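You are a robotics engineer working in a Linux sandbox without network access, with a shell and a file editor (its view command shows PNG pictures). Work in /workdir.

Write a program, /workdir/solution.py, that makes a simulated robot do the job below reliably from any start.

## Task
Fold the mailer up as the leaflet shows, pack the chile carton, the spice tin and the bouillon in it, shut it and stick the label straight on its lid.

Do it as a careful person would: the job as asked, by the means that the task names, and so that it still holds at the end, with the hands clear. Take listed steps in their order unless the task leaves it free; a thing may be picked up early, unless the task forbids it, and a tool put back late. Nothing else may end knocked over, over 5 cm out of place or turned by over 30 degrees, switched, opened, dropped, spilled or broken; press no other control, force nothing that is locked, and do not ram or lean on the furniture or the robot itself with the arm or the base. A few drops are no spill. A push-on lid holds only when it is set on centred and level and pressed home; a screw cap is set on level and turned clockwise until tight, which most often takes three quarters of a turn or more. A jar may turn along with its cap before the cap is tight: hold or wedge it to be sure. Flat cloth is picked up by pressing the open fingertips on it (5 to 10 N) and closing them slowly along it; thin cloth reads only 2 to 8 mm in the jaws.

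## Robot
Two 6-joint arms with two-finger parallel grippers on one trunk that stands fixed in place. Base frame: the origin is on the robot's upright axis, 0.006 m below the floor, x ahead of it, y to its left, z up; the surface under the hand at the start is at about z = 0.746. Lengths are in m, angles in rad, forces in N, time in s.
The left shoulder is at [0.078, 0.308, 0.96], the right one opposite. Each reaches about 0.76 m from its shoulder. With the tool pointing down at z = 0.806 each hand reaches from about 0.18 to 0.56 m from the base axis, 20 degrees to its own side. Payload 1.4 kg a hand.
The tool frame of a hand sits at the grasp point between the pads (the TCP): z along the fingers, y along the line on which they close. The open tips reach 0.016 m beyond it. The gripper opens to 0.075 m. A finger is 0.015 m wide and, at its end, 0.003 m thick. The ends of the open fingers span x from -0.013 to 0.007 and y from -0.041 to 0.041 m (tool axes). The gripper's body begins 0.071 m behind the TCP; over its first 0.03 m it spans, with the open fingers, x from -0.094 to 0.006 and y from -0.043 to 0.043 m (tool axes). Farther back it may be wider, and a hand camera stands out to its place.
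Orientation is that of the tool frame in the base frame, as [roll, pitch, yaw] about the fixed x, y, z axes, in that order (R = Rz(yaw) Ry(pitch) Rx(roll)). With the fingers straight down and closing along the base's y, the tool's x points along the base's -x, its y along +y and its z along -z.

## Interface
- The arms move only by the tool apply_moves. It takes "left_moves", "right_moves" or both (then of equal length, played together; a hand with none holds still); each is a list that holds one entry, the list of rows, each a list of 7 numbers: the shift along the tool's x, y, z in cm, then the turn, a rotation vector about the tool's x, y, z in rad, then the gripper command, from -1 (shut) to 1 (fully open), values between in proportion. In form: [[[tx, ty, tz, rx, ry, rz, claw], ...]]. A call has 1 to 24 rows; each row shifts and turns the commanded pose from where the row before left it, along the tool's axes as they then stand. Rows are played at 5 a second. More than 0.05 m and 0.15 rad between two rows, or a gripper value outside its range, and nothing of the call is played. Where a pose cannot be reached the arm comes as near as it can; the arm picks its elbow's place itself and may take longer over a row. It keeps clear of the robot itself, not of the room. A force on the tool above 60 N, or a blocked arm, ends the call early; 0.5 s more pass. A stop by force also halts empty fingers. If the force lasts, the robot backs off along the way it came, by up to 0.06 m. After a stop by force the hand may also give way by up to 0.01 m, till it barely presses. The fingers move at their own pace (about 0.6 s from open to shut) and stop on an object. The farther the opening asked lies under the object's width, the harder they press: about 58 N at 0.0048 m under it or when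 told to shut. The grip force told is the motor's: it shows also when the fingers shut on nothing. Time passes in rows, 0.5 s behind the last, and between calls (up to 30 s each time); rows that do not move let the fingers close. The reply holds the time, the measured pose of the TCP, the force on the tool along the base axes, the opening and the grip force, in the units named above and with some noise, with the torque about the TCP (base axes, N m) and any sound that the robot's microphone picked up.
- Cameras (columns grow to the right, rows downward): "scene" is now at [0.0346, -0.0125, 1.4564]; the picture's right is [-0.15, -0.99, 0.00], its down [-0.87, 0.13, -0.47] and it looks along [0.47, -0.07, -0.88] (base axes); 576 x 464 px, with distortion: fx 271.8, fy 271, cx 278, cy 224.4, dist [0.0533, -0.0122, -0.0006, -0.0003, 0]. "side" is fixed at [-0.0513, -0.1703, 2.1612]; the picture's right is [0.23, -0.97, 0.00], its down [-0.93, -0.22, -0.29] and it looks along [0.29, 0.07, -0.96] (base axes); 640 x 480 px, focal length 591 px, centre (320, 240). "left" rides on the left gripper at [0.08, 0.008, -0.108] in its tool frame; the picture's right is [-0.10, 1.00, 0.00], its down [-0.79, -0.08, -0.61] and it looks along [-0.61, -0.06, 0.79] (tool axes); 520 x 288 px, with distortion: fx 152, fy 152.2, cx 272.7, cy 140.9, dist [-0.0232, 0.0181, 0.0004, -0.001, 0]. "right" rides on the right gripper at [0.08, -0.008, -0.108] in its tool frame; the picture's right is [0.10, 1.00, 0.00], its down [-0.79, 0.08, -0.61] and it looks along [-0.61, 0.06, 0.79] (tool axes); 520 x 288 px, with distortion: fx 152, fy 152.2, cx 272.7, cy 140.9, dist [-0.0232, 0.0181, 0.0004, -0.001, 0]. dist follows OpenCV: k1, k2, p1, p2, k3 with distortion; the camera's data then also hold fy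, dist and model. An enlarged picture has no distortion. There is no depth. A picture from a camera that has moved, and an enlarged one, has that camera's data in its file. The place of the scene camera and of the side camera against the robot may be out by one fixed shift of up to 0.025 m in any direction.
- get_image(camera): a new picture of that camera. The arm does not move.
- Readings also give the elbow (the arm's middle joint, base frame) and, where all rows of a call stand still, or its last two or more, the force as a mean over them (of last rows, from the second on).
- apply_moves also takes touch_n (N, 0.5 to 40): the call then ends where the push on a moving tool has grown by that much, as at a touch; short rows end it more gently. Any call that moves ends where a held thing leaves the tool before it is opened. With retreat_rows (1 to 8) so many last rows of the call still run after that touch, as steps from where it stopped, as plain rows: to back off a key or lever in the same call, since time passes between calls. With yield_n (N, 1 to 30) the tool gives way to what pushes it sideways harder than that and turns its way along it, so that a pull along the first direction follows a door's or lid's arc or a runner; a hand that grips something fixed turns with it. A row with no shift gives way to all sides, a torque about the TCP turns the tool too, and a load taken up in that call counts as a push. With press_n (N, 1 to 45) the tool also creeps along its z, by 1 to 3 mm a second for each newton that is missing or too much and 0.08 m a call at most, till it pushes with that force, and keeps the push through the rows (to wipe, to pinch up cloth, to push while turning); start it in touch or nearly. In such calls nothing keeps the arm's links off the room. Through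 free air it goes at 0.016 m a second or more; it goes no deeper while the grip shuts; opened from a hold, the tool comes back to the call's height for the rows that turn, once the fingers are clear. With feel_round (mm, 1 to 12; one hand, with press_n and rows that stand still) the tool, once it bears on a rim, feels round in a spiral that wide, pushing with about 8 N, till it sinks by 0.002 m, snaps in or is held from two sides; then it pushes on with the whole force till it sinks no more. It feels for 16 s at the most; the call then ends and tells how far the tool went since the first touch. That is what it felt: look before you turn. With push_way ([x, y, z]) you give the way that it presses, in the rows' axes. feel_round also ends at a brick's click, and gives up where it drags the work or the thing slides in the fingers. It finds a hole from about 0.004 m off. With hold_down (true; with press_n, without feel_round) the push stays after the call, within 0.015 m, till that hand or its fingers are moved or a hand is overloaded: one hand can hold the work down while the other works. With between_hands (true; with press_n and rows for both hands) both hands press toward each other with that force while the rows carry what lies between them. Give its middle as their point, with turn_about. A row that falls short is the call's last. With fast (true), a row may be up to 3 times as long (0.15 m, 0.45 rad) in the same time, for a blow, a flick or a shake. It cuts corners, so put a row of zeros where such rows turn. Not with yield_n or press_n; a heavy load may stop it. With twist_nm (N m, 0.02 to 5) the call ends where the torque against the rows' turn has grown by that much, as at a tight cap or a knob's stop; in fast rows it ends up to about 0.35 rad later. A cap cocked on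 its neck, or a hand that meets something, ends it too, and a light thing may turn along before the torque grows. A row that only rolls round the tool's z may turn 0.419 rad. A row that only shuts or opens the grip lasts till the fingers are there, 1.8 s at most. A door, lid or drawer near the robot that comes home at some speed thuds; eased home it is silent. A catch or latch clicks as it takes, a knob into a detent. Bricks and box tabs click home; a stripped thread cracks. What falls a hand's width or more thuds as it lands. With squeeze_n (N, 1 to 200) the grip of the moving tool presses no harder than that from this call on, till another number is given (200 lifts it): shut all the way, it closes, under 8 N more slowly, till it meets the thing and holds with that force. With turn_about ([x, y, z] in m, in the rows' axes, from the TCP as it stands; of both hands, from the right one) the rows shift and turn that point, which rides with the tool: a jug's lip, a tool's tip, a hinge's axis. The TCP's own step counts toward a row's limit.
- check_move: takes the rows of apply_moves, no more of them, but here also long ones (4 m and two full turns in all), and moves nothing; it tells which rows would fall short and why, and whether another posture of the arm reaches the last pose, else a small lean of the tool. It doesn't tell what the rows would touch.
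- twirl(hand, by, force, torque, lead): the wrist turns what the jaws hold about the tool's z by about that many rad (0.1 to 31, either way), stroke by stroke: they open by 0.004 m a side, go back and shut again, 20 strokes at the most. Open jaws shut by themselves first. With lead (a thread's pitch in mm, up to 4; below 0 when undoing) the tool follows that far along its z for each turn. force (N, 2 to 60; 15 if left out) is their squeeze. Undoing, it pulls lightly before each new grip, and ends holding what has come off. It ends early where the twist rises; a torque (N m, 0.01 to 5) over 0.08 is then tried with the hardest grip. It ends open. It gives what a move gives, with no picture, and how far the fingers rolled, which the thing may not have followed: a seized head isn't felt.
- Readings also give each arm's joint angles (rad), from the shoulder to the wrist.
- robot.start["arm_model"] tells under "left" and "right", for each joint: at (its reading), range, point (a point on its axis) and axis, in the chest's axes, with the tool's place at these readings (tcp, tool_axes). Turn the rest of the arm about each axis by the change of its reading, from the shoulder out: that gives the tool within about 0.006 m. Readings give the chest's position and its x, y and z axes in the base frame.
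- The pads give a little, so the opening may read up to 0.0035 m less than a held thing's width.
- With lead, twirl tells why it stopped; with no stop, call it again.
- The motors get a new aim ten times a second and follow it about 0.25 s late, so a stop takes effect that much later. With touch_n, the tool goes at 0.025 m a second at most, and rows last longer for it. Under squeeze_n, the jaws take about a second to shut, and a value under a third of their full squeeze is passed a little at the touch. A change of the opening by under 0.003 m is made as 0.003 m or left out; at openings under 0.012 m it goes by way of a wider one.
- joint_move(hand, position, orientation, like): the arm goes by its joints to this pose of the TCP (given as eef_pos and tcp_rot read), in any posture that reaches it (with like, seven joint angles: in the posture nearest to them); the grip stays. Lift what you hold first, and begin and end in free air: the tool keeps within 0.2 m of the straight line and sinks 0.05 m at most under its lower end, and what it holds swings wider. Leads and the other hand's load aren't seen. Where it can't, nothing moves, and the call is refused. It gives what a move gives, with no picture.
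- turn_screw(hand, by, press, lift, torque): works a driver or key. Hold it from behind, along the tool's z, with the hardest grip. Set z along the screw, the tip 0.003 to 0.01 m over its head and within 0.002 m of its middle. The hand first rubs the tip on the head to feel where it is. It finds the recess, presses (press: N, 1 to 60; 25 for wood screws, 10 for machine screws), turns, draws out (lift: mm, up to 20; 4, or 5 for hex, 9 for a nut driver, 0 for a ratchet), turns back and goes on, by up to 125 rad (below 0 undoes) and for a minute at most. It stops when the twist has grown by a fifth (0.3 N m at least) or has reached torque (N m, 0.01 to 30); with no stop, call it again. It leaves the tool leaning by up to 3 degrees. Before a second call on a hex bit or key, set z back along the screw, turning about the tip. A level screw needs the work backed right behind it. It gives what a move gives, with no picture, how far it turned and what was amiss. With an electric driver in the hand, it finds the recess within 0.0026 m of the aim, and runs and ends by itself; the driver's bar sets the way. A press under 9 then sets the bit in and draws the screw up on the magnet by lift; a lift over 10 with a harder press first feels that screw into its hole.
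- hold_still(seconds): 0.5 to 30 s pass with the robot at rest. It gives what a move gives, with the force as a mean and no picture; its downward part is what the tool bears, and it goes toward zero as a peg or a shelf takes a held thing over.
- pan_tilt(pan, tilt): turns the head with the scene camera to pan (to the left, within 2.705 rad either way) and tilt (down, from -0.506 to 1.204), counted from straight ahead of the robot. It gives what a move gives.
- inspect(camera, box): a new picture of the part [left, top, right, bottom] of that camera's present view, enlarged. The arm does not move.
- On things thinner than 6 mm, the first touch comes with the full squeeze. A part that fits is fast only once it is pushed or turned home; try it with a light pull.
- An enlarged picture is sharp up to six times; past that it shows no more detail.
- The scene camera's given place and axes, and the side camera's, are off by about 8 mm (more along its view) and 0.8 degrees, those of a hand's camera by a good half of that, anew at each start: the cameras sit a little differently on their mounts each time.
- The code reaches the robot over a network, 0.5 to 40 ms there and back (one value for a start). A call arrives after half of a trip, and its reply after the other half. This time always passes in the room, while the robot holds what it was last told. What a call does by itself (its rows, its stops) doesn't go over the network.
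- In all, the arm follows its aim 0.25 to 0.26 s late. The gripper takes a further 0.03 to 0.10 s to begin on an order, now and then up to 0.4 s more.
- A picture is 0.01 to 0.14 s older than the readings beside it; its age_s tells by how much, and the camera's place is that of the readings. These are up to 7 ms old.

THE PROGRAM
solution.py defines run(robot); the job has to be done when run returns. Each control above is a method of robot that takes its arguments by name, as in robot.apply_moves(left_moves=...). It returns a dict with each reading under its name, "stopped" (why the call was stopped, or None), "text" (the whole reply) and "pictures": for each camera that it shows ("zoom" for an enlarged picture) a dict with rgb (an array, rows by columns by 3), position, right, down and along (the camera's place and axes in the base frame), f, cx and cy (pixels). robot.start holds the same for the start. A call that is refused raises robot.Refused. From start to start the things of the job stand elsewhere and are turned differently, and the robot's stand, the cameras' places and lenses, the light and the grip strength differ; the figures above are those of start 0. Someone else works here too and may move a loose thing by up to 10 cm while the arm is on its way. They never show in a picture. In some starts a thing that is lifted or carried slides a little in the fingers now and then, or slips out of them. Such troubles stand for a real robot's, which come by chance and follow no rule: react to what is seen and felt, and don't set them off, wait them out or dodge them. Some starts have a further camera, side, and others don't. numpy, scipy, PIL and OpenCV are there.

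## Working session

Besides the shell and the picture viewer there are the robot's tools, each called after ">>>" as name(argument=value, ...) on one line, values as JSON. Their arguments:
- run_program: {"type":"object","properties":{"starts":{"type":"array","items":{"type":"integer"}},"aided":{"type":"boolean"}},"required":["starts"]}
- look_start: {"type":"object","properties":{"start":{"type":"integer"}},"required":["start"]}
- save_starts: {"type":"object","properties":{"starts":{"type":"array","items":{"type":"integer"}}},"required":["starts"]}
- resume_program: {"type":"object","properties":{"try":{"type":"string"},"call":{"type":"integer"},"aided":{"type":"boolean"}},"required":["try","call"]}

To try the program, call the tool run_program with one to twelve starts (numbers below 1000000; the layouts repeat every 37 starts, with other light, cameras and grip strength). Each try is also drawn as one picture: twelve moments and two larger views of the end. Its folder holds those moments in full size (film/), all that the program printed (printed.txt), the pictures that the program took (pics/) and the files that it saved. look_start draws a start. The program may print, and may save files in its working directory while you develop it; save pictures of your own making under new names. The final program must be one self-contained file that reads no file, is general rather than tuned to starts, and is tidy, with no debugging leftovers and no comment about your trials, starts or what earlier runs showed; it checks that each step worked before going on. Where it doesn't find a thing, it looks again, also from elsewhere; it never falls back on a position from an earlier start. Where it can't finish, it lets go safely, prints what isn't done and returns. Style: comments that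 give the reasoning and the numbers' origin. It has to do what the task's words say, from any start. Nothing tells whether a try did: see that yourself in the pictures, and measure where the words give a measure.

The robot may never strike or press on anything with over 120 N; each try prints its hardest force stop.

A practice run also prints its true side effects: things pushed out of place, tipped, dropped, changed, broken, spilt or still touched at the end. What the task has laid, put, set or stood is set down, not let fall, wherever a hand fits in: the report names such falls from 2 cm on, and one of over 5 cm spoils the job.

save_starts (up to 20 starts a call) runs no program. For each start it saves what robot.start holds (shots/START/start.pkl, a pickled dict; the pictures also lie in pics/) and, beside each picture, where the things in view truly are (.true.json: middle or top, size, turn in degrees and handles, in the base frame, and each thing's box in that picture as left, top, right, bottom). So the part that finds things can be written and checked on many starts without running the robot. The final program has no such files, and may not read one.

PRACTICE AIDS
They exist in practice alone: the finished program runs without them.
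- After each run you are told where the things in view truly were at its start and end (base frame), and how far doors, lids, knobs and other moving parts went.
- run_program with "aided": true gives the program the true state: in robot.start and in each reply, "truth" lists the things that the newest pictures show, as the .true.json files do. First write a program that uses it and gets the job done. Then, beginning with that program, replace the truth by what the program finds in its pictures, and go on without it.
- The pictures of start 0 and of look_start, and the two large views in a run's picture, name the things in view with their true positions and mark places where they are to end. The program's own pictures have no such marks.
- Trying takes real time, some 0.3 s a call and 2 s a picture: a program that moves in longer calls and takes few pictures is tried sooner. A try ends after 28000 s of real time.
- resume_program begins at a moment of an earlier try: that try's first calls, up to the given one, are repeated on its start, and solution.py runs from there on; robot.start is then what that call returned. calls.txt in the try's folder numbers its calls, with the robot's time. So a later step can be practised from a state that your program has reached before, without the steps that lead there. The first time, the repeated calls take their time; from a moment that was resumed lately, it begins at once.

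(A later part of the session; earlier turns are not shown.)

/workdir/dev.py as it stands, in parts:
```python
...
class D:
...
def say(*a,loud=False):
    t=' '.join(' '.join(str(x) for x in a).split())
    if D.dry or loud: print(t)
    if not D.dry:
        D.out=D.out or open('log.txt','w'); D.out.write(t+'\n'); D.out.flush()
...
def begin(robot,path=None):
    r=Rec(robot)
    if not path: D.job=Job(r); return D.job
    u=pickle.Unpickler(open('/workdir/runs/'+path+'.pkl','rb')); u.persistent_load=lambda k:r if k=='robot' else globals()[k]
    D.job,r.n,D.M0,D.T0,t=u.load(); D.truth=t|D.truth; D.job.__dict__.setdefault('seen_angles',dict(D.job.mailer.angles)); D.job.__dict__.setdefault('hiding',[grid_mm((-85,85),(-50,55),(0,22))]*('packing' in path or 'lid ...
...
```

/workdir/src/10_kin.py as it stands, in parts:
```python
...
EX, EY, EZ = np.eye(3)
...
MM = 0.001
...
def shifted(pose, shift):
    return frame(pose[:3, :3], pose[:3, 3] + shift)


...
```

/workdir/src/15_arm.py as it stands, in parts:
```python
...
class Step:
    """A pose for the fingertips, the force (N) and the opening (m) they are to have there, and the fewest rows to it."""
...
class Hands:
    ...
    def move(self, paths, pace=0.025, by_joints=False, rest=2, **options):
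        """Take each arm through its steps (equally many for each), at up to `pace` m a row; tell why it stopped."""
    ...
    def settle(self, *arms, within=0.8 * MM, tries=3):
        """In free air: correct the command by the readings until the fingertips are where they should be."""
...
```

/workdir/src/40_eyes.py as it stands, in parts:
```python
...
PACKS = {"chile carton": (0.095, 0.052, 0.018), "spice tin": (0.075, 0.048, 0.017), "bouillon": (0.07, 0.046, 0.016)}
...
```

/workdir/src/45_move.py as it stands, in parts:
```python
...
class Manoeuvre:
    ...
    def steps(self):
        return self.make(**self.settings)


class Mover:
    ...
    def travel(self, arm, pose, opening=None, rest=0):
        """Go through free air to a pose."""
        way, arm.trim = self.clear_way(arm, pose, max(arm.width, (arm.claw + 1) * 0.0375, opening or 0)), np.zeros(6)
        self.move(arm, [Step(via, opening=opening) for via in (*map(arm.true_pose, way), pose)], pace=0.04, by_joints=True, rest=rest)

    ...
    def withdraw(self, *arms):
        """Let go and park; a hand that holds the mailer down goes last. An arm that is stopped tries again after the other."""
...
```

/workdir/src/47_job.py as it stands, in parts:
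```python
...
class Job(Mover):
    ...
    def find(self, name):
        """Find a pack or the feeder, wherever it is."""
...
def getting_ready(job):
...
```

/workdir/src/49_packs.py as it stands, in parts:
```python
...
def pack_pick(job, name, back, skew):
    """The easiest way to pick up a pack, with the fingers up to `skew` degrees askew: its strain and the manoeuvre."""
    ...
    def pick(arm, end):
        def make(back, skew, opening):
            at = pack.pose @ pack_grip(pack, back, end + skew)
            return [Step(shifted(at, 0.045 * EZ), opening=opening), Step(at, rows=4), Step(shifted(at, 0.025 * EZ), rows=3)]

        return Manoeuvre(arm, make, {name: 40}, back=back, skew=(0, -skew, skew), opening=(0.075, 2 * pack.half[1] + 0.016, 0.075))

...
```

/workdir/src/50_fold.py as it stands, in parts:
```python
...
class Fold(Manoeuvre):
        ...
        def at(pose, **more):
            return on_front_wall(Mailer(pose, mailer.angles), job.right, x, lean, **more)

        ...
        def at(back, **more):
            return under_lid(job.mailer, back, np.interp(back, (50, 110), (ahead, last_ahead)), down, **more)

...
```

```bash
cd /workdir && wc -l src/*.py && cat src/49_packs.py
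```

```text
   131 src/10_kin.py
   239 src/15_arm.py
   142 src/20_see.py
   127 src/25_blank.py
    95 src/30_mailer.py
   180 src/35_plan.py
   186 src/40_eyes.py
   209 src/45_move.py
   217 src/47_job.py
    97 src/48_slide.py
   223 src/49_packs.py
   133 src/49_place.py
   446 src/50_fold.py
   178 src/60_lid.py
   204 src/65_label.py
    17 src/70_run.py
  2824 total
# -------------------------------------------------------- handling the packs

def pack_grip(pack, back, skew=0):
    """The hand's pose in a pack's frame: it leans back along the pack, with the fingertips 6 mm over the table."""
    return frame(turn(EZ, skew * DEG) @ turn(EY, back * DEG) @ pointing(-EZ, EX), (0, 0, 6 * MM - pack.half[2]))


def is_on_edge(pack):
    return bool(pack.half[2] > pack.half[1])


def pack_pick(job, name, back, skew):
    """The easiest way to pick up a pack, with the fingers up to `skew` degrees askew: its strain and the manoeuvre."""
    pack = job.room.things[name]

    def pick(arm, end):
        def make(back, skew, opening):
            at = pack.pose @ pack_grip(pack, back, end + skew)
            return [Step(shifted(at, 0.045 * EZ), opening=opening), Step(at, rows=4), Step(shifted(at, 0.025 * EZ), rows=3)]

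        return Manoeuvre(arm, make, {name: 40}, back=back, skew=(0, -skew, skew), opening=(0.075, 2 * pack.half[1] + 0.016, 0.075))

    return (np.inf, None) if is_on_edge(pack) else job.easiest(pick(arm, end) for arm in (job.left, job.right) for end in (0, 180))


@contextmanager
def picked_up(job, name, pick):
    """Take a pack, and give the hand's pose against it. After trouble on the way it is put back, if it is still held."""
    arm, pack = pick.arm, job.room.things[name]
    above, at, lifted = pick.steps()
    job.travel(arm, above.pose, above.opening, rest=2)
    if job.has_moved(name, arm):
        raise Trouble(f"the {name} has moved")
    # Going down reverses some joints, which shifts the hand: so it settles only just over the pack.
    job.move(arm, [Step(shifted(at.pose, 0.02 * EZ), rows=2)])
    job.hands.settle(arm, within=2 * MM)
    job.move(arm, [at])
    if not job.clasp(arm, 2 * pack.half[1], 7 if name == "spice tin" else 3.3):
        raise Trouble(f"the fingers have missed the {name}")
    del job.room.things[name]
    try:
        job.move(arm, [lifted])
        arm.load = carry(inverse(at.pose) @ pack.pose, np.sign(BALL) * (pack.half + 6 * MM))
        yield pack_grip(pack, pick.settings["back"], pick.settings["skew"])
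    except Trouble:
        job.hands.move({arm: Step(arm.goal, rows=5)})
        if arm.grip_force > 1 and arm.pose[2, 3] > at.pose[2, 3] + 0.01:
            job.travel(arm, above.pose)
            job.move(arm, [at])
        raise
    finally:
        arm.load = NO_LOAD


def bare_table(job, arm):
    """A test for points: do all lie on bare table? That is as pale as it is round the mailer; the floor is darker."""
    def test(points):
        return np.any([view.sample(view.project(points)[None], light) > 0.8 for view, light in seen], axis=0).all()

    seen = []
    for view in (job.eyes.view(), job.eyes.view(arm)):
        light = soft(view.rgb.min(-1)) * view.open
        around = view.sample(view.project(carry(job.mailer.pose, EDGE_POINTS + 0.03 * EDGE_NORMALS))[None], light)
        seen.append((view, light / max(np.percentile(around, 80), 0.75)))
    return test


def is_handy(job, arm, name, pose):
    return sum(job.strains(arm, [Step(shifted(pose, 0.045 * EZ), opening=0.075), Step(pose)], {name: 200}).values()) < 4


def free_spots(job, name, arm, keep_out):
    """Poses on the table for a pack, the nearest first; those from which an arm could not pack it come last."""
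    pack, is_bare = job.room.things[name], bare_table(job, arm)
    others = np.vstack([keep_out, *(carry(thing.pose, np.sign(BALL) * (thing.half + 0.02))
                                    for other, thing in job.room.things.items() if other != name)]) * (1, 1, 0)
    places = [(*(arm.chain.points[0, :2] + polar(reach, heading)), yaw) for heading in range(-60, 61, 5) for reach in np.arange(0.26, 0.57, 0.02)
              for yaw in (*np.radians(heading + np.array([180, 150, 210])), place_of(pack.pose)[2])]
    for handy, place in product((True, False), sorted(places, key=lambda place: np.linalg.norm(place[:2] - pack.pose[:2, 3]))):
        spot = Block(on_table(*place, job.room.table + pack.half[2]), 2 * pack.half)
        if (spot.distance(others + spot.pose[2, 3] * EZ).min() > 0.022 and is_bare(carry(spot.pose, CUBE[::2] * pack.half))
                and is_handy(job, arm, name, spot.pose @ pack_grip(pack, 29)) == handy):
            yield spot.pose


def shove(job, name):
    """Push a pack that no hand can take toward the middle of a hand's reach, with the shut fingers. One that is on edge topples."""
    pack = job.room.things[name]

    def push(arm):
        radial = (pack.pose[:3, 3] - arm.chain.points[0]) * (1, 1, 0)
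        wanted = 0.38 * unit(unit(radial) + 0.5 * EX) - radial
        # Pushed square on the middle of a side, it goes straight.
        way, half = max(((sign * pack.pose[:3, i], pack.half[i]) for i in range(is_on_edge(pack), 2) for sign in (1, -1)), key=lambda side: side[0] @ wanted)

        def make(gap, out, back, spin):
            rot, behind = turn(EZ, -np.pi / 2) @ leaning(arm, out, back, spin), pack.pose[:3, 3] - half * way + (pack.half[2] - 0.008) * EZ
            return [Step(frame(rot, behind + along * way + up * EZ), None, 0, rows) for along, up, rows in (
                (-gap, 0.04, 1), (-gap, 0, 4), (0.06, 0, 12), (0.04, 0.04, 3))]

        return Manoeuvre(arm, make, {name: 200}, gap=(0.03, 0.01, 0.03), out=(0, -60, 60), back=(0, -50, 62), spin=(0, -120, 120))

    job.perform(job.easiest(push(arm) for arm in (job.left, job.right))[1])


def draw_along(job, name, shift):
    """Draw a pack along in the box with the shut fingers pressed on its top, while the other hand holds the far side wall down."""
    def make(out, back, spin):
        def at(share, up, force=0):
            rot = job.mailer.pose[:3, :3] @ leaning(arm, out, back, spin)
            return Step(frame(rot, pack.pose[:3, 3] + share * shift + (pack.half[2] + up) * EZ), -force * EZ, 0, 4)

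        return [at(0.5, 0.075), at(0, 0.01), at(0, 0, 2), at(1, 0, 2), at(1, 0.01), at(1, 0.075)]

    pack = job.room.things[name]
    arm, job.steadying = (job.left, job.right) if in_mailer(job, name)[0].mean() < 0 else (job.right, job.left)
    steps = job.steps_for(Manoeuvre(arm, make, dict.fromkeys(PACKS, 30), out=(15, -20, 40), back=(15, 0, 46), spin=(20, -40, 100)))
    wall = -100 * arm.sign
    pressing((wall, wall - 1, wall + 1), (0, -40, 20), 12, height=63)(job, job.steadying, steps)
    job.reach(arm, steps[0])
    job.move(arm, steps[1:3])
    job.bear_on({arm: steps[3]}, {arm: np.eye(3)[:2]}, {})
    pack.pose = shifted(pack.pose, shift)
    job.move(arm, steps[4:], rest=0)


def set_aside(job, name, keep_out):
    """Move a pack to where it is clear of some points and handy for packing; or at least toward that."""
    pack = job.room.things[name]
    strain, pick = pack_pick(job, name, (15, -30, 45), 10)
    if strain > 12:
        return shove(job, name)
    arm, grip = pick.arm, pack_grip(pack, pick.settings["back"], pick.settings["skew"])
    blank = carry(job.mailer.pose, footprint(job.mailer))       # with an awkward grip, only a halfway place may be in reach
    ways = (spot @ frame(turn(EZ, end)) @ grip for points in (keep_out, blank) for spot in free_spots(job, name, arm, points) for end in (0, np.pi))
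    down = next((pose for pose in ways if is_handy(job, arm, name, pose)), None)
    if down is None:
        return shove(job, name)
    with picked_up(job, name, pick):
        job.travel(arm, shifted(down, 0.025 * EZ))
        job.move(arm, [Step(shifted(down, -MM * EZ), rows=5)])
    job.room.things[name] = Block(down @ inverse(grip), 2 * pack.half)
    job.withdraw(arm)


# Where each pack is to lie (mm along the mailer's x): side by side, a fingertip apart, and 10 mm clear of where
# the lid's wings come down.
PACK_PLACES = {"chile carton": -53, "spice tin": -1, "bouillon": 55}


def in_mailer(job, name):
    """A pack's corners: their x, y and z (mm) in the mailer's frame."""
    return carry(inverse(job.mailer.pose), job.room.things[name].corners()).T / MM


def overhang(job, name):
    """How many mm a pack reaches from its own place into that of the next."""
    return in_mailer(job, name)[0].max() - PACK_PLACES[name] - PACKS[name][1] / 2 / MM


def pack_lowering(job, arm, x, size, grip):
    def make(lean):
        def at(x, z):
            """The fingers are thick at the height of the rim: beside a wall they lean away from it."""
            tilt = -np.sign(x) * lean * DEG
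            middle = (x * MM, 3 * MM, z * MM + (CARD + size[2] + size[1] * abs(tilt)) / 2)
            return job.mailer.pose @ frame(turn(EY, tilt) @ turn(EZ, -np.pi / 2), middle) @ grip

        aside = 9 * (abs(x) < 20)
        return [Step(at(0.9 * x + aside / 2, 80)), Step(at(x + aside, 32)), Step(at(x + aside, 4), rows=3), Step(at(x, 3), rows=2),
                Step(at(x, -1), rows=2), Step(at(x, -1), opening=size[1] + 0.005, rows=3),
                Step(at(0.9 * x, 24), rows=3), Step(at(0.5 * x, 90))]

    return Manoeuvre(arm, make, dict.fromkeys(PACKS, 60), lean=(0, 0, 16))


def put_in(job, name, x):
    # The hand leans back, or the fingers' slanting edge would meet the open lid.
    strain, pick = pack_pick(job, name, (29, 26, 46), 6)
    if strain > 12:
        middle = job.room.things[name].pose[:3, 3]
        if job.mailer.encloses(middle):      # but it lies too near a wall
            return draw_along(job, name, (carry(job.mailer.pose, x * MM * EX) - middle) * (1, 1, 0))
        return set_aside(job, name, around(job.mailer.corners(), 0.04))
    arm, size = pick.arm, 2 * job.room.things[name].half
    with picked_up(job, name, pick) as grip:
        job.travel(arm, job.steps_for(pack_lowering(job, arm, x, size, grip))[0].pose, rest=2)
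        job.look()
        # It may have slid between the fingers on the way.
        match, held = fit_pack(job.eyes.view(arm), name, Block(arm.pose @ inverse(grip), size), free=(0, 4))
        if match > 0.7:
            grip = shifted(grip, -(grip @ inverse(arm.pose) @ held)[0, 3] * EX)
        steps = job.steps_for(pack_lowering(job, arm, x, size, grip))
        job.move(arm, steps[:2])
        job.hands.settle(arm, within=1.5 * MM)
        job.move(arm, steps[2:3], rest=0)
        if arm.pose[2, 3] > arm.goal[2, 3] + 8 * MM:
            job.room_lacking = min(job.room_lacking + 3, 8)
            raise Trouble(f"the {name} has come down on something")
        job.bear_on({arm: steps[3]}, {arm: job.mailer.pose[:3, :1].T}, leads := {})
        down, opened = moved(steps[4:6], leads[arm])
        job.move(arm, [down])
    job.move(arm, [opened])
    arm.holding, job.room.things[name] = False, Block(steps[4].pose @ inverse(grip), size)
    job.room.things[name].pose[:3, :3] = turn(EZ, place_of(job.mailer.pose)[2] - np.pi / 2)
    job.move(arm, steps[6:], rest=0)


def is_packed(job, name):
    """Whether a pack lies clear of the lid's wings and of its tuck flap, and leaves room for the next."""
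    job.find(name)
    x, y, _ = in_mailer(job, name)
    return x.min() > -89 and overhang(job, name) < 11 and -62 < y.min() and y.max() < 68


def packing(job):
    making_room(job)
    for name in 2 * list(PACKS):      # twice, as one may have pushed another
        insist(job, f"pack the {name}", lambda: is_packed(job, name), lambda: put_in(job, name, PACK_PLACES[name] + job.room_lacking), tries=7)
        job.room_lacking = 0.7 * max(overhang(job, name), 0)
    job.hiding = [carry(inverse(job.mailer.pose), job.room.things.pop(name).corners(3 * MM)) for name in PACKS]
```

```bash
cd /workdir && sed -n '/def grip/,$p' src/45_move.py | head -70; cat tk; for s in 25 38 68; do echo "== $s"; n=$(grep -n "crack" runs/087_start$s/log.txt | head -1 | cut -d: -f1); sed -n "$((n-14)),$((n+4))p" runs/087_start$s/log.txt | cut -c1-150; done
```

```text
    def grip(self, arm, force):
        arm.claw, arm.holding = -1.0, True
        self.move(arm, [Step(arm.goal, rows=5)], squeeze_n=force)

    def clasp(self, arm, width, force):
        """Grip gently. The first touch of a grip by force can crush a carton, so this closes by small steps till the force is there.
        The gripper makes no step under 3 mm: each goes by way of a wider opening."""
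        opening, arm.holding = width + 3 * MM, True
        while opening > width - 4 * MM:
            self.move(arm, [*Step(arm.goal, opening=opening + 4 * MM).held(0.4), *Step(arm.goal, opening=opening).held(0.4)], squeeze_n=200)
            if arm.grip_force > force:
                return arm.width < width + 8 * MM
            opening -= 0.8 * MM if arm.grip_force < force / 3 else 0.4 * MM       # a mm makes about 6 N
        return False

    def wait(self, seconds):
        self.hands.robot.hold_still(seconds=seconds)


#!/bin/bash
# ./tk start from to: compact tuck log
W=300 ./lq "$@" | grep -v recheck | sed 's/ tuck_in//;s/ f[-0-9,]*//g;s/\([lr]\)-\?[0-9]*,71,48 e\([-0-9]*,[-0-9]*\),[-0-9]*/b\2/;s/MAI\([-0-9]*,[-0-9]*\),[0-9]*/M\1/;s/ |//' | cut -c1-${W:-100}
== 25
449 drag r21,-34,38 e0,-2,0 f2,-2,0 w2.7/32 |
450 drag r21,-34,85 e-2,-1,5 f0,0,-1 | MAI407,59,737/-89/0 lid-0.4
451 insist r1,-68,115 e-2,0,-2 f1,0,-1 |
456 recheck chile carton None None 0.91
457 recheck chile carton right None 0.00
458 recheck chile carton left True 0.98 err 0,2,1/0
460 recheck chile carton left True 0.98 err 0,3,1/0
461 picked_up l-505,47,25 e1,-4,-3 f0,0,1 |
465 picked_up l-505,47,5 e1,-2,0 f0,0,1 |
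466 picked_up l-505,47,5 e1,-2,0 f0,0,1 |
467 picked_up l-505,47,5 e1,-2,0 f0,0,1 |
468 picked_up l-505,47,5 e1,-2,0 f0,0,2 |
469 picked_up l-505,47,5 e1,-2,0 f0,0,1 |
470 picked_up l-505,47,5 e1,-2,0 f0,0,1 | CAR443,562,744/35/0
!! 471 picked_up heard: crack stopped in row 7 (left hand): the held thing left the tool; the commanded pose is now the measured one
473 picked_up l-505,45,5 e0,0,0 f0,0,0 |
>> While trying to pack the chile carton: stopped in row 7 (left hand): the held thing left the tool; the commanded pose is now the measured one.
474 insist l-505,45,90 e-2,3,-1 f0,0,-1 |
479 recheck chile carton None None 0.93
== 38
353 recheck bouillon None True 0.99 err 0,1,0/-0
354 recheck chile carton None True 0.98 err -1,2,0/-0
355 recheck label feeder None True 0.98 err 1,2,0/-0
356 recheck spice tin None False 0.00
357 recheck spice tin None False 0.00
358 recheck spice tin right None 0.00
359 recheck spice tin left False 0.00
361 recheck spice tin None True 0.90 err 2,1,0/1
362 recheck chile carton None True 0.98 err -1,2,0/-0
364 recheck chile carton left True 0.99 err -3,3,0/0
365 picked_up l-323,237,25 e0,-1,-3 f0,0,1 |
368 picked_up l-323,237,5 e1,0,0 f0,-1,1 |
369 picked_up l-323,237,5 e1,0,0 f0,-1,1 | CAR588,367,752/-75/0
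370 picked_up l-323,237,5 e1,0,0 f1,-2,1 |
!! 371 picked_up heard: crack
371 picked_up l-323,237,5 e1,0,0 f1,-2,1 | CAR589,364,752/-69/0
372 picked_up l-323,237,5 e1,-1,0 f1,-2,1 |
373 picked_up l-323,237,5 e2,-1,0 f1,-3,2 |
374 picked_up l-323,237,5 e1,0,0 f1,-1,1 |
== 68
420 drag l-15,-66,38 e-1,-2,-2 f0,0,1 w2.3/34 |
421 drag l57,-60,38 e-2,1,-1 f-3,-1,0 w2.6/34 | MAI409,-13,738/-90/0
422 drag l57,-60,38 e-2,1,-1 f-2,-1,0 w2.6/35 |
423 drag l57,-60,85 e0,2,5 f0,0,-1 |
424 insist l-16,-68,115 e0,3,-1 f1,0,0 |
429 recheck chile carton None True 0.97 err -1,0,1/-0
432 recheck chile carton left True 0.97 err -4,-1,1/-0
433 picked_up l-445,13,25 e0,-1,-1 f1,0,1 |
434 picked_up l-445,13,5 e0,1,-1 f0,0,1 |
435 picked_up l-445,13,5 e0,0,-2 f0,0,2 |
436 picked_up l-445,13,5 e-1,1,-2 f0,-1,2 |
437 picked_up l-445,13,5 e-1,0,-2 f0,-1,1 | CAR421,432,745/-58/0
438 picked_up l-445,13,5 e-2,1,-2 f0,0,2 | CAR422,432,745/-58/0
439 picked_up l-445,13,5 e-2,2,-2 f0,0,2 | CAR423,433,745/-58/0
!! 440 picked_up heard: crack
440 picked_up l-445,13,5 e-2,2,-1 f0,0,1 |
441 picked_up l-445,13,5 e-2,2,-1 f0,-1,1 |
442 picked_up l-445,13,5 e-2,2,-1 f0,-1,1 |
443 picked_up l-445,13,5 e-2,2,-1 f0,-1,1 |
```

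```bash
cd /workdir && ls runs/087_start38 | head -30; grep -n "w{" dev.py | head; sed -n '366,374p' runs/087_start38/calls.txt | cut -c1-400; cat src/15_arm.py | sed -n 95,239p
```

```text
back_wall.pkl
calls.txt
ears.pkl
film
film.png
front_wall.pkl
getting_ready.pkl
labelling.pkl
lags.pkl
lid_flaps.pkl
log.txt
look009.pkl
look087.pkl
look093.pkl
look127.pkl
look131.pkl
look145.pkl
look153.pkl
look176.pkl
look183.pkl
look193.pkl
look202.pkl
look211.pkl
look224.pkl
look233.pkl
look240.pkl
look250.pkl
look259.pkl
look266.pkl
look276.pkl
57:    say(r.n,tag,*[f"{a.side[0]}{ints(f(a.goal))} e{ints(f(a.pose)-f(a.goal))} f{ints(a.force@M[:3,:3])}"+(f" w{a.width*1000:.1f}/{r.last[a.side+'_grip_force']:.0f}" if a.width>.001 and r.last.get(a.side+'_grip_force',0)>1.5 else '') for a in arms],'|',tru())
366 734.3 s apply_moves
367 735.2 s apply_moves
368 737.0 s apply_moves
369 739.3 s apply_moves
370 741.6 s apply_moves
371 743.8 s apply_moves
372 745.9 s apply_moves
373 748.1 s apply_moves
374 750.2 s apply_moves
        """The row that brings the joints to q: each is led by its friction lag the way it is going."""
        self.way = np.clip(self.way + (q - self.aim) / 0.002, -1, 1)
        self.aim = q
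        lead = self.lag * self.way + self.trim + self.lead_for(q, self.push)
        pose = self.chain.pose(np.clip(q + lead, *(self.chain.limits + (0.02, -0.02)).T))
        step, self.command = inverse(self.command) @ pose, pose
        spin = Rotation.from_matrix(step[:3, :3]).as_rotvec()
        return [*map(float, 100 * step[:3, 3]), *map(float, spin), float(self.claw)]


def halves(row):
    """Two rows that together make this one."""
    shift, spin = np.array(row[:3]) / 2, np.array(row[3:6]) / 2
    later = Rotation.from_rotvec(-spin).apply(shift)
    return [[*map(float, part), *map(float, spin), row[6]] for part in (shift, later)]


def pointing(along, edge):
    """Tool axes with the fingers pointing along one direction and their straight edge (camera side) toward another."""
    z = unit(along)
    x = unit(edge - z * (z @ edge))
    return np.column_stack([x, np.cross(z, x), z])


def leaning(arm, out, back=0, spin=0):
    """Tool axes (in the mailer's) of a hand that leans to its own side and back toward the robot, in degrees.
    Its camera is on the robot's side; a spin of 90 brings that to the hand's own side."""
    return (turn(EY, arm.sign * out * DEG) @ turn(EX, back * DEG) @ turn(EZ, arm.sign * spin * DEG)
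            @ pointing(-EZ, -EY))


def claw_for(opening):
    return float(np.clip(opening / 0.0375 - 1, -1, 1))


class Step:
    """A pose for the fingertips, the force (N) and the opening (m) they are to have there, and the fewest rows to it."""

    def __init__(self, pose, push=None, opening=None, rows=1, folds=None):
        self.pose, self.push, self.opening, self.rows, self.folds = pose, push, opening, rows, folds

    def held(self, seconds):
        return [self, Step(self.pose, self.push, rows=round(5 * seconds), folds=self.folds)]


class Hands:
    """Moves both arms along paths of true fingertip poses."""

    def __init__(self, robot):
        self.robot = robot
        self.arms = {side: Arm(side, robot.start) for side in SIDES}
        self.left, self.right = self.arms["left"], self.arms["right"]
        self.clicks = 0

    def read(self, reply):
        self.clicks += reply["text"].count("click")
        for arm in self.arms.values():
            arm.read(reply)

    def play(self, rows, **options):
        try:
            reply = self.robot.apply_moves(**{arm.side + "_moves": [r] for arm, r in rows.items()}, **options)
        except self.robot.Refused as refusal:
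            reply = self.robot.hold_still(seconds=0.5) | {"stopped": str(refusal)}
        self.read(reply)
        short = [arm for arm in rows if arm.side + " hand out of reach" in reply["text"]]
        for arm in self.arms.values() if reply["stopped"] else short:
            self.restate(arm)
        return reply["stopped"] or ("out of reach" if short else None)

    def restate(self, arm):
        """After a stop or a row that fell short the robot's commanded pose is unknown: give it outright."""
        angles = Rotation.from_matrix(arm.told[:3, :3]).as_euler("xyz")
        arm.adopt()
        try:
            self.read(self.robot.joint_move(hand=arm.side, position=arm.told[:3, 3].tolist(), orientation=angles.tolist()))
        except self.robot.Refused:
            pass

    def move(self, paths, pace=0.025, by_joints=False, rest=2, **options):
        """Take each arm through its steps (equally many for each), at up to `pace` m a row; tell why it stopped."""
        paths = {arm: [s if isinstance(s, Step) else Step(s) for s in (path if isinstance(path, list) else [path])]
                 for arm, path in paths.items()}
        rows = {arm: [] for arm in paths}
        for steps in zip(*paths.values()):
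            legs = [(arm, step, arm.angles_for(step.pose, arm.way)[0]) for arm, step in zip(paths, steps)]
            count = 1
            for arm, step, angles in legs:
                # A row may turn 0.15 rad; 0.1 leaves room for the friction leads changing sides.
                gap = inverse(arm.goal) @ step.pose
                spin = max(np.linalg.norm(rotvec(gap[:3, :3])), *np.abs(angles - arm.aim))
                count = max(count, step.rows, np.linalg.norm(gap[:3, 3]) / pace, spin / 0.1)
            count = int(np.ceil(count))
            for arm, step, angles in legs:
                aim, push, claw = arm.aim, arm.push, arm.claw
                if np.allclose(step.pose, arm.goal):
                    angles = aim
                for t in np.arange(1, count + 1) / count:
                    if step.push is not None:
                        arm.push = push + t * (step.push - push)
                    if step.opening is not None:
                        arm.claw = claw + t * (claw_for(step.opening) - claw)
                    if by_joints or angles is aim:
                        rows[arm].append(arm.row_to(aim + t * (angles - aim)))
                    else:
                        rows[arm].append(arm.row_to(arm.angles_for(blend(arm.goal, step.pose, t), arm.way)[0]))
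                arm.goal = step.pose
        for arm in rows:
            rows[arm] += [[0.0] * 6 + [float(arm.claw)]] * rest
        holds = {arm: Step(arm.goal, arm.push, rows=3) for arm in self.arms.values() if arm not in rows and arm.push.any()}
        stopped = self.play_all(rows, **options)
        if stopped and holds:       # a stop also lets off the hand that stood still
            self.move(holds)
        return stopped

    def play_all(self, rows, **options):
        """Play any number of rows, halving those that are too long for one."""
        steps, todo = [], list(zip(*rows.values()))
        while todo:
            step = todo.pop(0)
            if all(np.linalg.norm(row[:3]) < 4.9 and np.linalg.norm(row[3:6]) < 0.148 for row in step):
                steps.append(step)
            else:
                todo[:0] = zip(*map(halves, step))
        for first in range(0, len(steps), 24):
            stopped = self.play(dict(zip(rows, map(list, zip(*steps[first:first + 24])))), **options)
            if stopped:
                return stopped
        return None

    def settle(self, *arms, within=0.8 * MM, tries=3):
        """In free air: correct the command by the readings until the fingertips are where they should be."""
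        for _ in range(tries):
            off = [arm for arm in arms if np.linalg.norm(arm.pose[:3, 3] - arm.goal[:3, 3]) > within]
            if not off:
                return
            for arm in off:
                error = arm.aim - arm.q
                moves = np.abs(error) > 0.0012
                onward = moves & (error * arm.way > 0)
                arm.trim = np.clip(np.where(onward, arm.trim + error, np.where(moves, 0, arm.trim)), -0.03, 0.03)
                arm.way = np.where(moves & ~onward, np.sign(error), arm.way)
            self.play_all({arm: [arm.row_to(arm.aim), arm.row_to(arm.aim)] for arm in off})
```

```bash
cd /workdir && sed -n 25,70p dev.py | cut -c1-260; cat exp/grip.py; ls runs | grep 086; grep -v "^[0-9]* recheck" runs/086_start*/printed.txt | cut -d: -f2- | tail -60 | cut -c1-220
```

```text
            s.n += 1; s.last = r; s.note(r); e=extra(r)
            if e and name not in ('get_image','inspect','pan_tilt'): say('!!',s.n,where(),*e)
            return r
        return f
def where():
    f=sys._getframe(1)
    while f and ('job' not in f.f_locals or f.f_code.co_name[0]=='<'): f=f.f_back
    return f.f_code.co_name if f else ''
SHORT={'front wall':'F','back wall':'B','lid':'lid','tuck flap':'tuck'}
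for _s in SIDES:
    for _a,_b in (('front ear','fe'),('back ear','be'),('outer wall','o'),('wall top','t'),('inner wall','i'),('lid wing','w')): SHORT[_s+' '+_a]=_s[0].upper()+_b
def read_pose(r,s): return frame(Rotation.from_euler('xyz',r[s+'_tcp_rot']).as_matrix(), r[s+'_eef_pos'])
def ints(v,k=1): return ','.join(str(int(round(x*k))) for x in v)
def changed(k,v):
    if isinstance(v,str) and D.seen.get(k)==v or not isinstance(v,str) and abs(D.seen.get(k,0)-v)<(1 if abs(v)<4 else 2.5): return False
    D.seen[k]=v; return True
def tru():
    t=D.truth; out=[]
    for n in ('mailer',*PACKS,'label','label feeder'):
        if n in t:
            m=t[n]; M=f"{n.split()[-1][:3].upper()}{ints(m['centre'],1000)}/{m['yaw']:.0f}/{m['tilt']}"
            if changed(n,M): out.append(M)
    return ' '.join(out+[f"{b}{t['mailer '+a]['now']:.{int(abs(t['mailer '+a]['now'])<4)}f}" for a,b in SHORT.items() if 'mailer '+a in t and changed(b,t['mailer '+a]['now'])])
def TM():
    t=D.truth; c=np.array(t['mailer']['centre']); a=[t['mailer']['yaw']*DEG]
    for n,o in (('right outer wall',0),('left outer wall',np.pi),('back wall',-np.pi/2),('front wall',np.pi/2)):
        if t.get('mailer '+n,{}).get('n')==t['mailer']['n']: d=t['mailer '+n]['pivot']-c; a.append(a[0]+wrap(np.arctan2(d[1],d[0])+o-a[0]))
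    return frame(turn(EZ,np.mean(a)),c)
def true_pose(n):
    t=D.truth[n]; return D.M0@inverse(D.T0)@(TM() if n=='mailer' else frame(turn(EZ,t['yaw']*DEG),t['centre']))
def show(tag,arms):
    j=D.job; M=j.mailer.pose; f=lambda T:carry(inverse(M),T[:3,3])*1000; r=j.hands.robot
    say(r.n,tag,*[f"{a.side[0]}{ints(f(a.goal))} e{ints(f(a.pose)-f(a.goal))} f{ints(a.force@M[:3,:3])}"+(f" w{a.width*1000:.1f}/{r.last[a.side+'_grip_force']:.0f}" if a.width>.001 and r.last.get(a.side+'_grip_force',0)>1.5 else '') for a in arms],'|',tru())
def save_pic(rgb,name=None):
    im=np.ascontiguousarray(rgb); n=D.job.hands.robot.n; cv2.putText(im,str(n),(5,25),0,.8,(255,255,0),2); D.k+=1; Image.fromarray(im).save(name or f's{D.k:02d}.png')
def snap(arm=None,at=(0,20,30),w=260):
    j=D.job; v=j.eyes.view(arm,None if arm and w==260 else carry(j.mailer.pose,np.array(at)*MM)+w*MM*BALL); save_pic(np.uint8(np.clip(v.rgb*220,0,255)))
def hook(owner,name):
    def deco(f):
        old=getattr(owner,name) if owner else globals()[name]; g=lambda *a,**k:f(old,*a,**k)
        setattr(owner,name,g) if owner else globals().__setitem__(name,g)
    return deco
@hook(Hands,'move')
def _(old,s,paths,**k):
    st=old(s,paths,**k)
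    if not D.dry and (st or not k.get('by_joints')): show(where(),paths)
def run(robot):
    j=begin(robot); r=j.hands.robot
    def op(a,w,rows=4,**k):
        j.hands.move({a:[Step(a.goal,opening=w*MM),Step(a.goal,rows=rows)]},**k); return f"{w:.1f}>{a.width*1000:.1f}/{r.last[a.side+'_grip_force']:.0f}"
    for a in (j.left,j.right): say(a.side,*[op(a,w) for w in (60,50,44,38,30,38,50,60,75)],'|',*[op(a,w,squeeze_n=6.5) for w in (57,50,75,44)],loud=True)
    for a in (j.left,j.right): op(a,75,squeeze_n=200)
    getting_ready(j)
    for name in ('chile carton','bouillon'):
        j.find(name); s,pick=pack_pick(j,name,(15,-30,45),10); a=pick.arm; above,at,lifted=pick.steps(); W=PACKS[name][1]*1000
        if s>12: continue
        j.travel(a,above.pose,above.opening,rest=2); j.move(a,[Step(shifted(at.pose,0.02*EZ),rows=2)]); j.hands.settle(a,within=2*MM); j.move(a,[at])
        out=[]
        for under,f in ((1,6.5),(1,12),(2,6.5),(2,12),(2,12),(3,6.5),(3,12)):
            out.append(op(a,W+6,squeeze_n=f)); off=a.width*1000-W-6
            out.append(op(a,W-under-off,rows=8)+f'@{f}'); j.move(a,[lifted]); out.append(f"z{D.truth[name]['centre'][2]*1000:.0f} ;"); j.move(a,[at]); op(a,W+14)
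        say(name,a.side,*out,loud=True); j.withdraw(a)
086_start35
086_start4
left 60.0>60.1/0 50.0>49.9/0 44.0>44.0/0 38.0>38.1/0 30.0>29.9/0 38.0>38.1/0 50.0>49.9/0 60.0>60.1/0 75.0>75.0/0 | 57.0>57.2/0 50.0>51.3/0 75.0>75.0/0 44.0>45.5/0
right 60.0>60.1/0 50.0>49.9/0 44.0>44.0/0 38.0>38.1/0 30.0>29.9/0 38.0>38.1/0 50.0>49.9/0 60.0>60.1/0 75.0>75.0/0 | 57.0>57.0/0 50.0>51.0/0 75.0>75.0/0 44.0>45.3/0
chile carton left 58.0>59.0/0 50.0>49.9/0@6.5 z740 ; 58.0>57.6/0 51.4>51.7/0@12 z740 ; 58.0>57.2/0 50.8>50.2/0@6.5 z740 ; 58.0>57.2/0 50.8>51.3/0@12 z740 ; 58.0>57.2/0 50.8>51.9/0@12 z740 ; 58.0>57.2/0 49.8>50.2/0@6.5 z7
bouillon right 52.0>52.8/0 44.2>44.9/9@6.5 z758 ; 52.0>50.8/0 46.2>47.7/0@12 z739 ; 52.0>51.0/1 45.0>44.4/2@6.5 z739 ; 52.0>51.3/0 44.7>44.7/0@12 z739 ; 52.0>53.7/0 42.3>42.0/0@12 z739 ; 52.0>53.0/0 42.0>40.9/0@6.5 z739 
left 60.0>60.0/0 50.0>49.9/0 44.0>43.9/0 38.0>37.9/0 30.0>30.0/0 38.0>37.9/0 50.0>49.9/0 60.0>60.0/0 75.0>75.0/0 | 57.0>55.9/0 50.0>49.9/0 75.0>75.0/0 44.0>45.0/0
right 60.0>60.0/0 50.0>49.9/0 44.0>43.9/0 38.0>37.9/0 30.0>30.0/0 38.0>37.9/0 50.0>49.9/0 60.0>60.0/0 75.0>75.0/0 | 57.0>57.0/0 50.0>51.0/0 75.0>75.0/0 44.0>45.0/0
chile carton left 58.0>57.0/0 52.0>51.3/2@6.5 z765 ; 58.0>57.4/0 51.6>51.6/1@12 z769 ; 58.0>56.5/0 51.5>51.2/3@6.5 z767 ; 58.0>57.1/0 50.9>49.9/7@12 z768 ; 58.0>56.9/0 51.1>51.2/1@12 z767 ; 58.0>59.1/0 47.9>47.7/0@6.5 z7
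bouillon right 52.0>51.2/0 45.8>46.2/6@6.5 z772 ; 52.0>51.2/0 45.8>46.0/5@12 z771 ; 52.0>52.9/0 43.1>45.1/9@6.5 z771 ; 52.0>53.2/0 42.8>44.9/9@12 z770 ; 52.0>50.8/0 45.2>45.7/4@12 z771 ; 52.0>50.7/0 44.3>45.4/4@6.5 z771 
```

```bash
cd /workdir
cat > exp/grip2.py <<'E'
def run(robot):
    j=begin(robot); r=j.hands.robot
    def st(a): return f"{a.width*1000:.1f}/{r.last[a.side+'_grip_force']:.1f}"
    getting_ready(j)
    for name in ('chile carton','bouillon','spice tin'):
        j.find(name); s,pick=pack_pick(j,name,(15,-30,45),6); W=PACKS[name][1]*1000
        if s>12: continue
        a=pick.arm; above,at,lifted=pick.steps()
        j.travel(a,above.pose,above.opening,rest=2); j.move(a,[Step(shifted(at.pose,0.02*EZ),rows=2)]); j.hands.settle(a,within=2*MM); j.move(a,[at])
        out=[]
        for fs in ((1,),(1,3),(2,),(2,4),(3,),(4,),(5,)) if name!='spice tin' else ((2,),(3,),(5,)):
            out.append('@'+str(fs))
            for f in fs:
                a.claw=-1.0; t=r.last['time']; j.hands.move({a:[Step(a.goal,rows=8)]},squeeze_n=f); out.append(st(a)+('CRACK' if 'crack' in r.last['text'] else ''))
            j.hands.move({a:[lifted]}); out.append(f"z{D.truth[name]['centre'][2]*1000:.0f} {st(a)};"); j.hands.move({a:[at]}); j.hands.move({a:[Step(a.goal,opening=(W+16)*MM,rows=3)]},squeeze_n=200)
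        say(name,a.side,*out,loud=True); j.withdraw(a)
E
./mk exp/grip2.py
```

```text
(no output)
```

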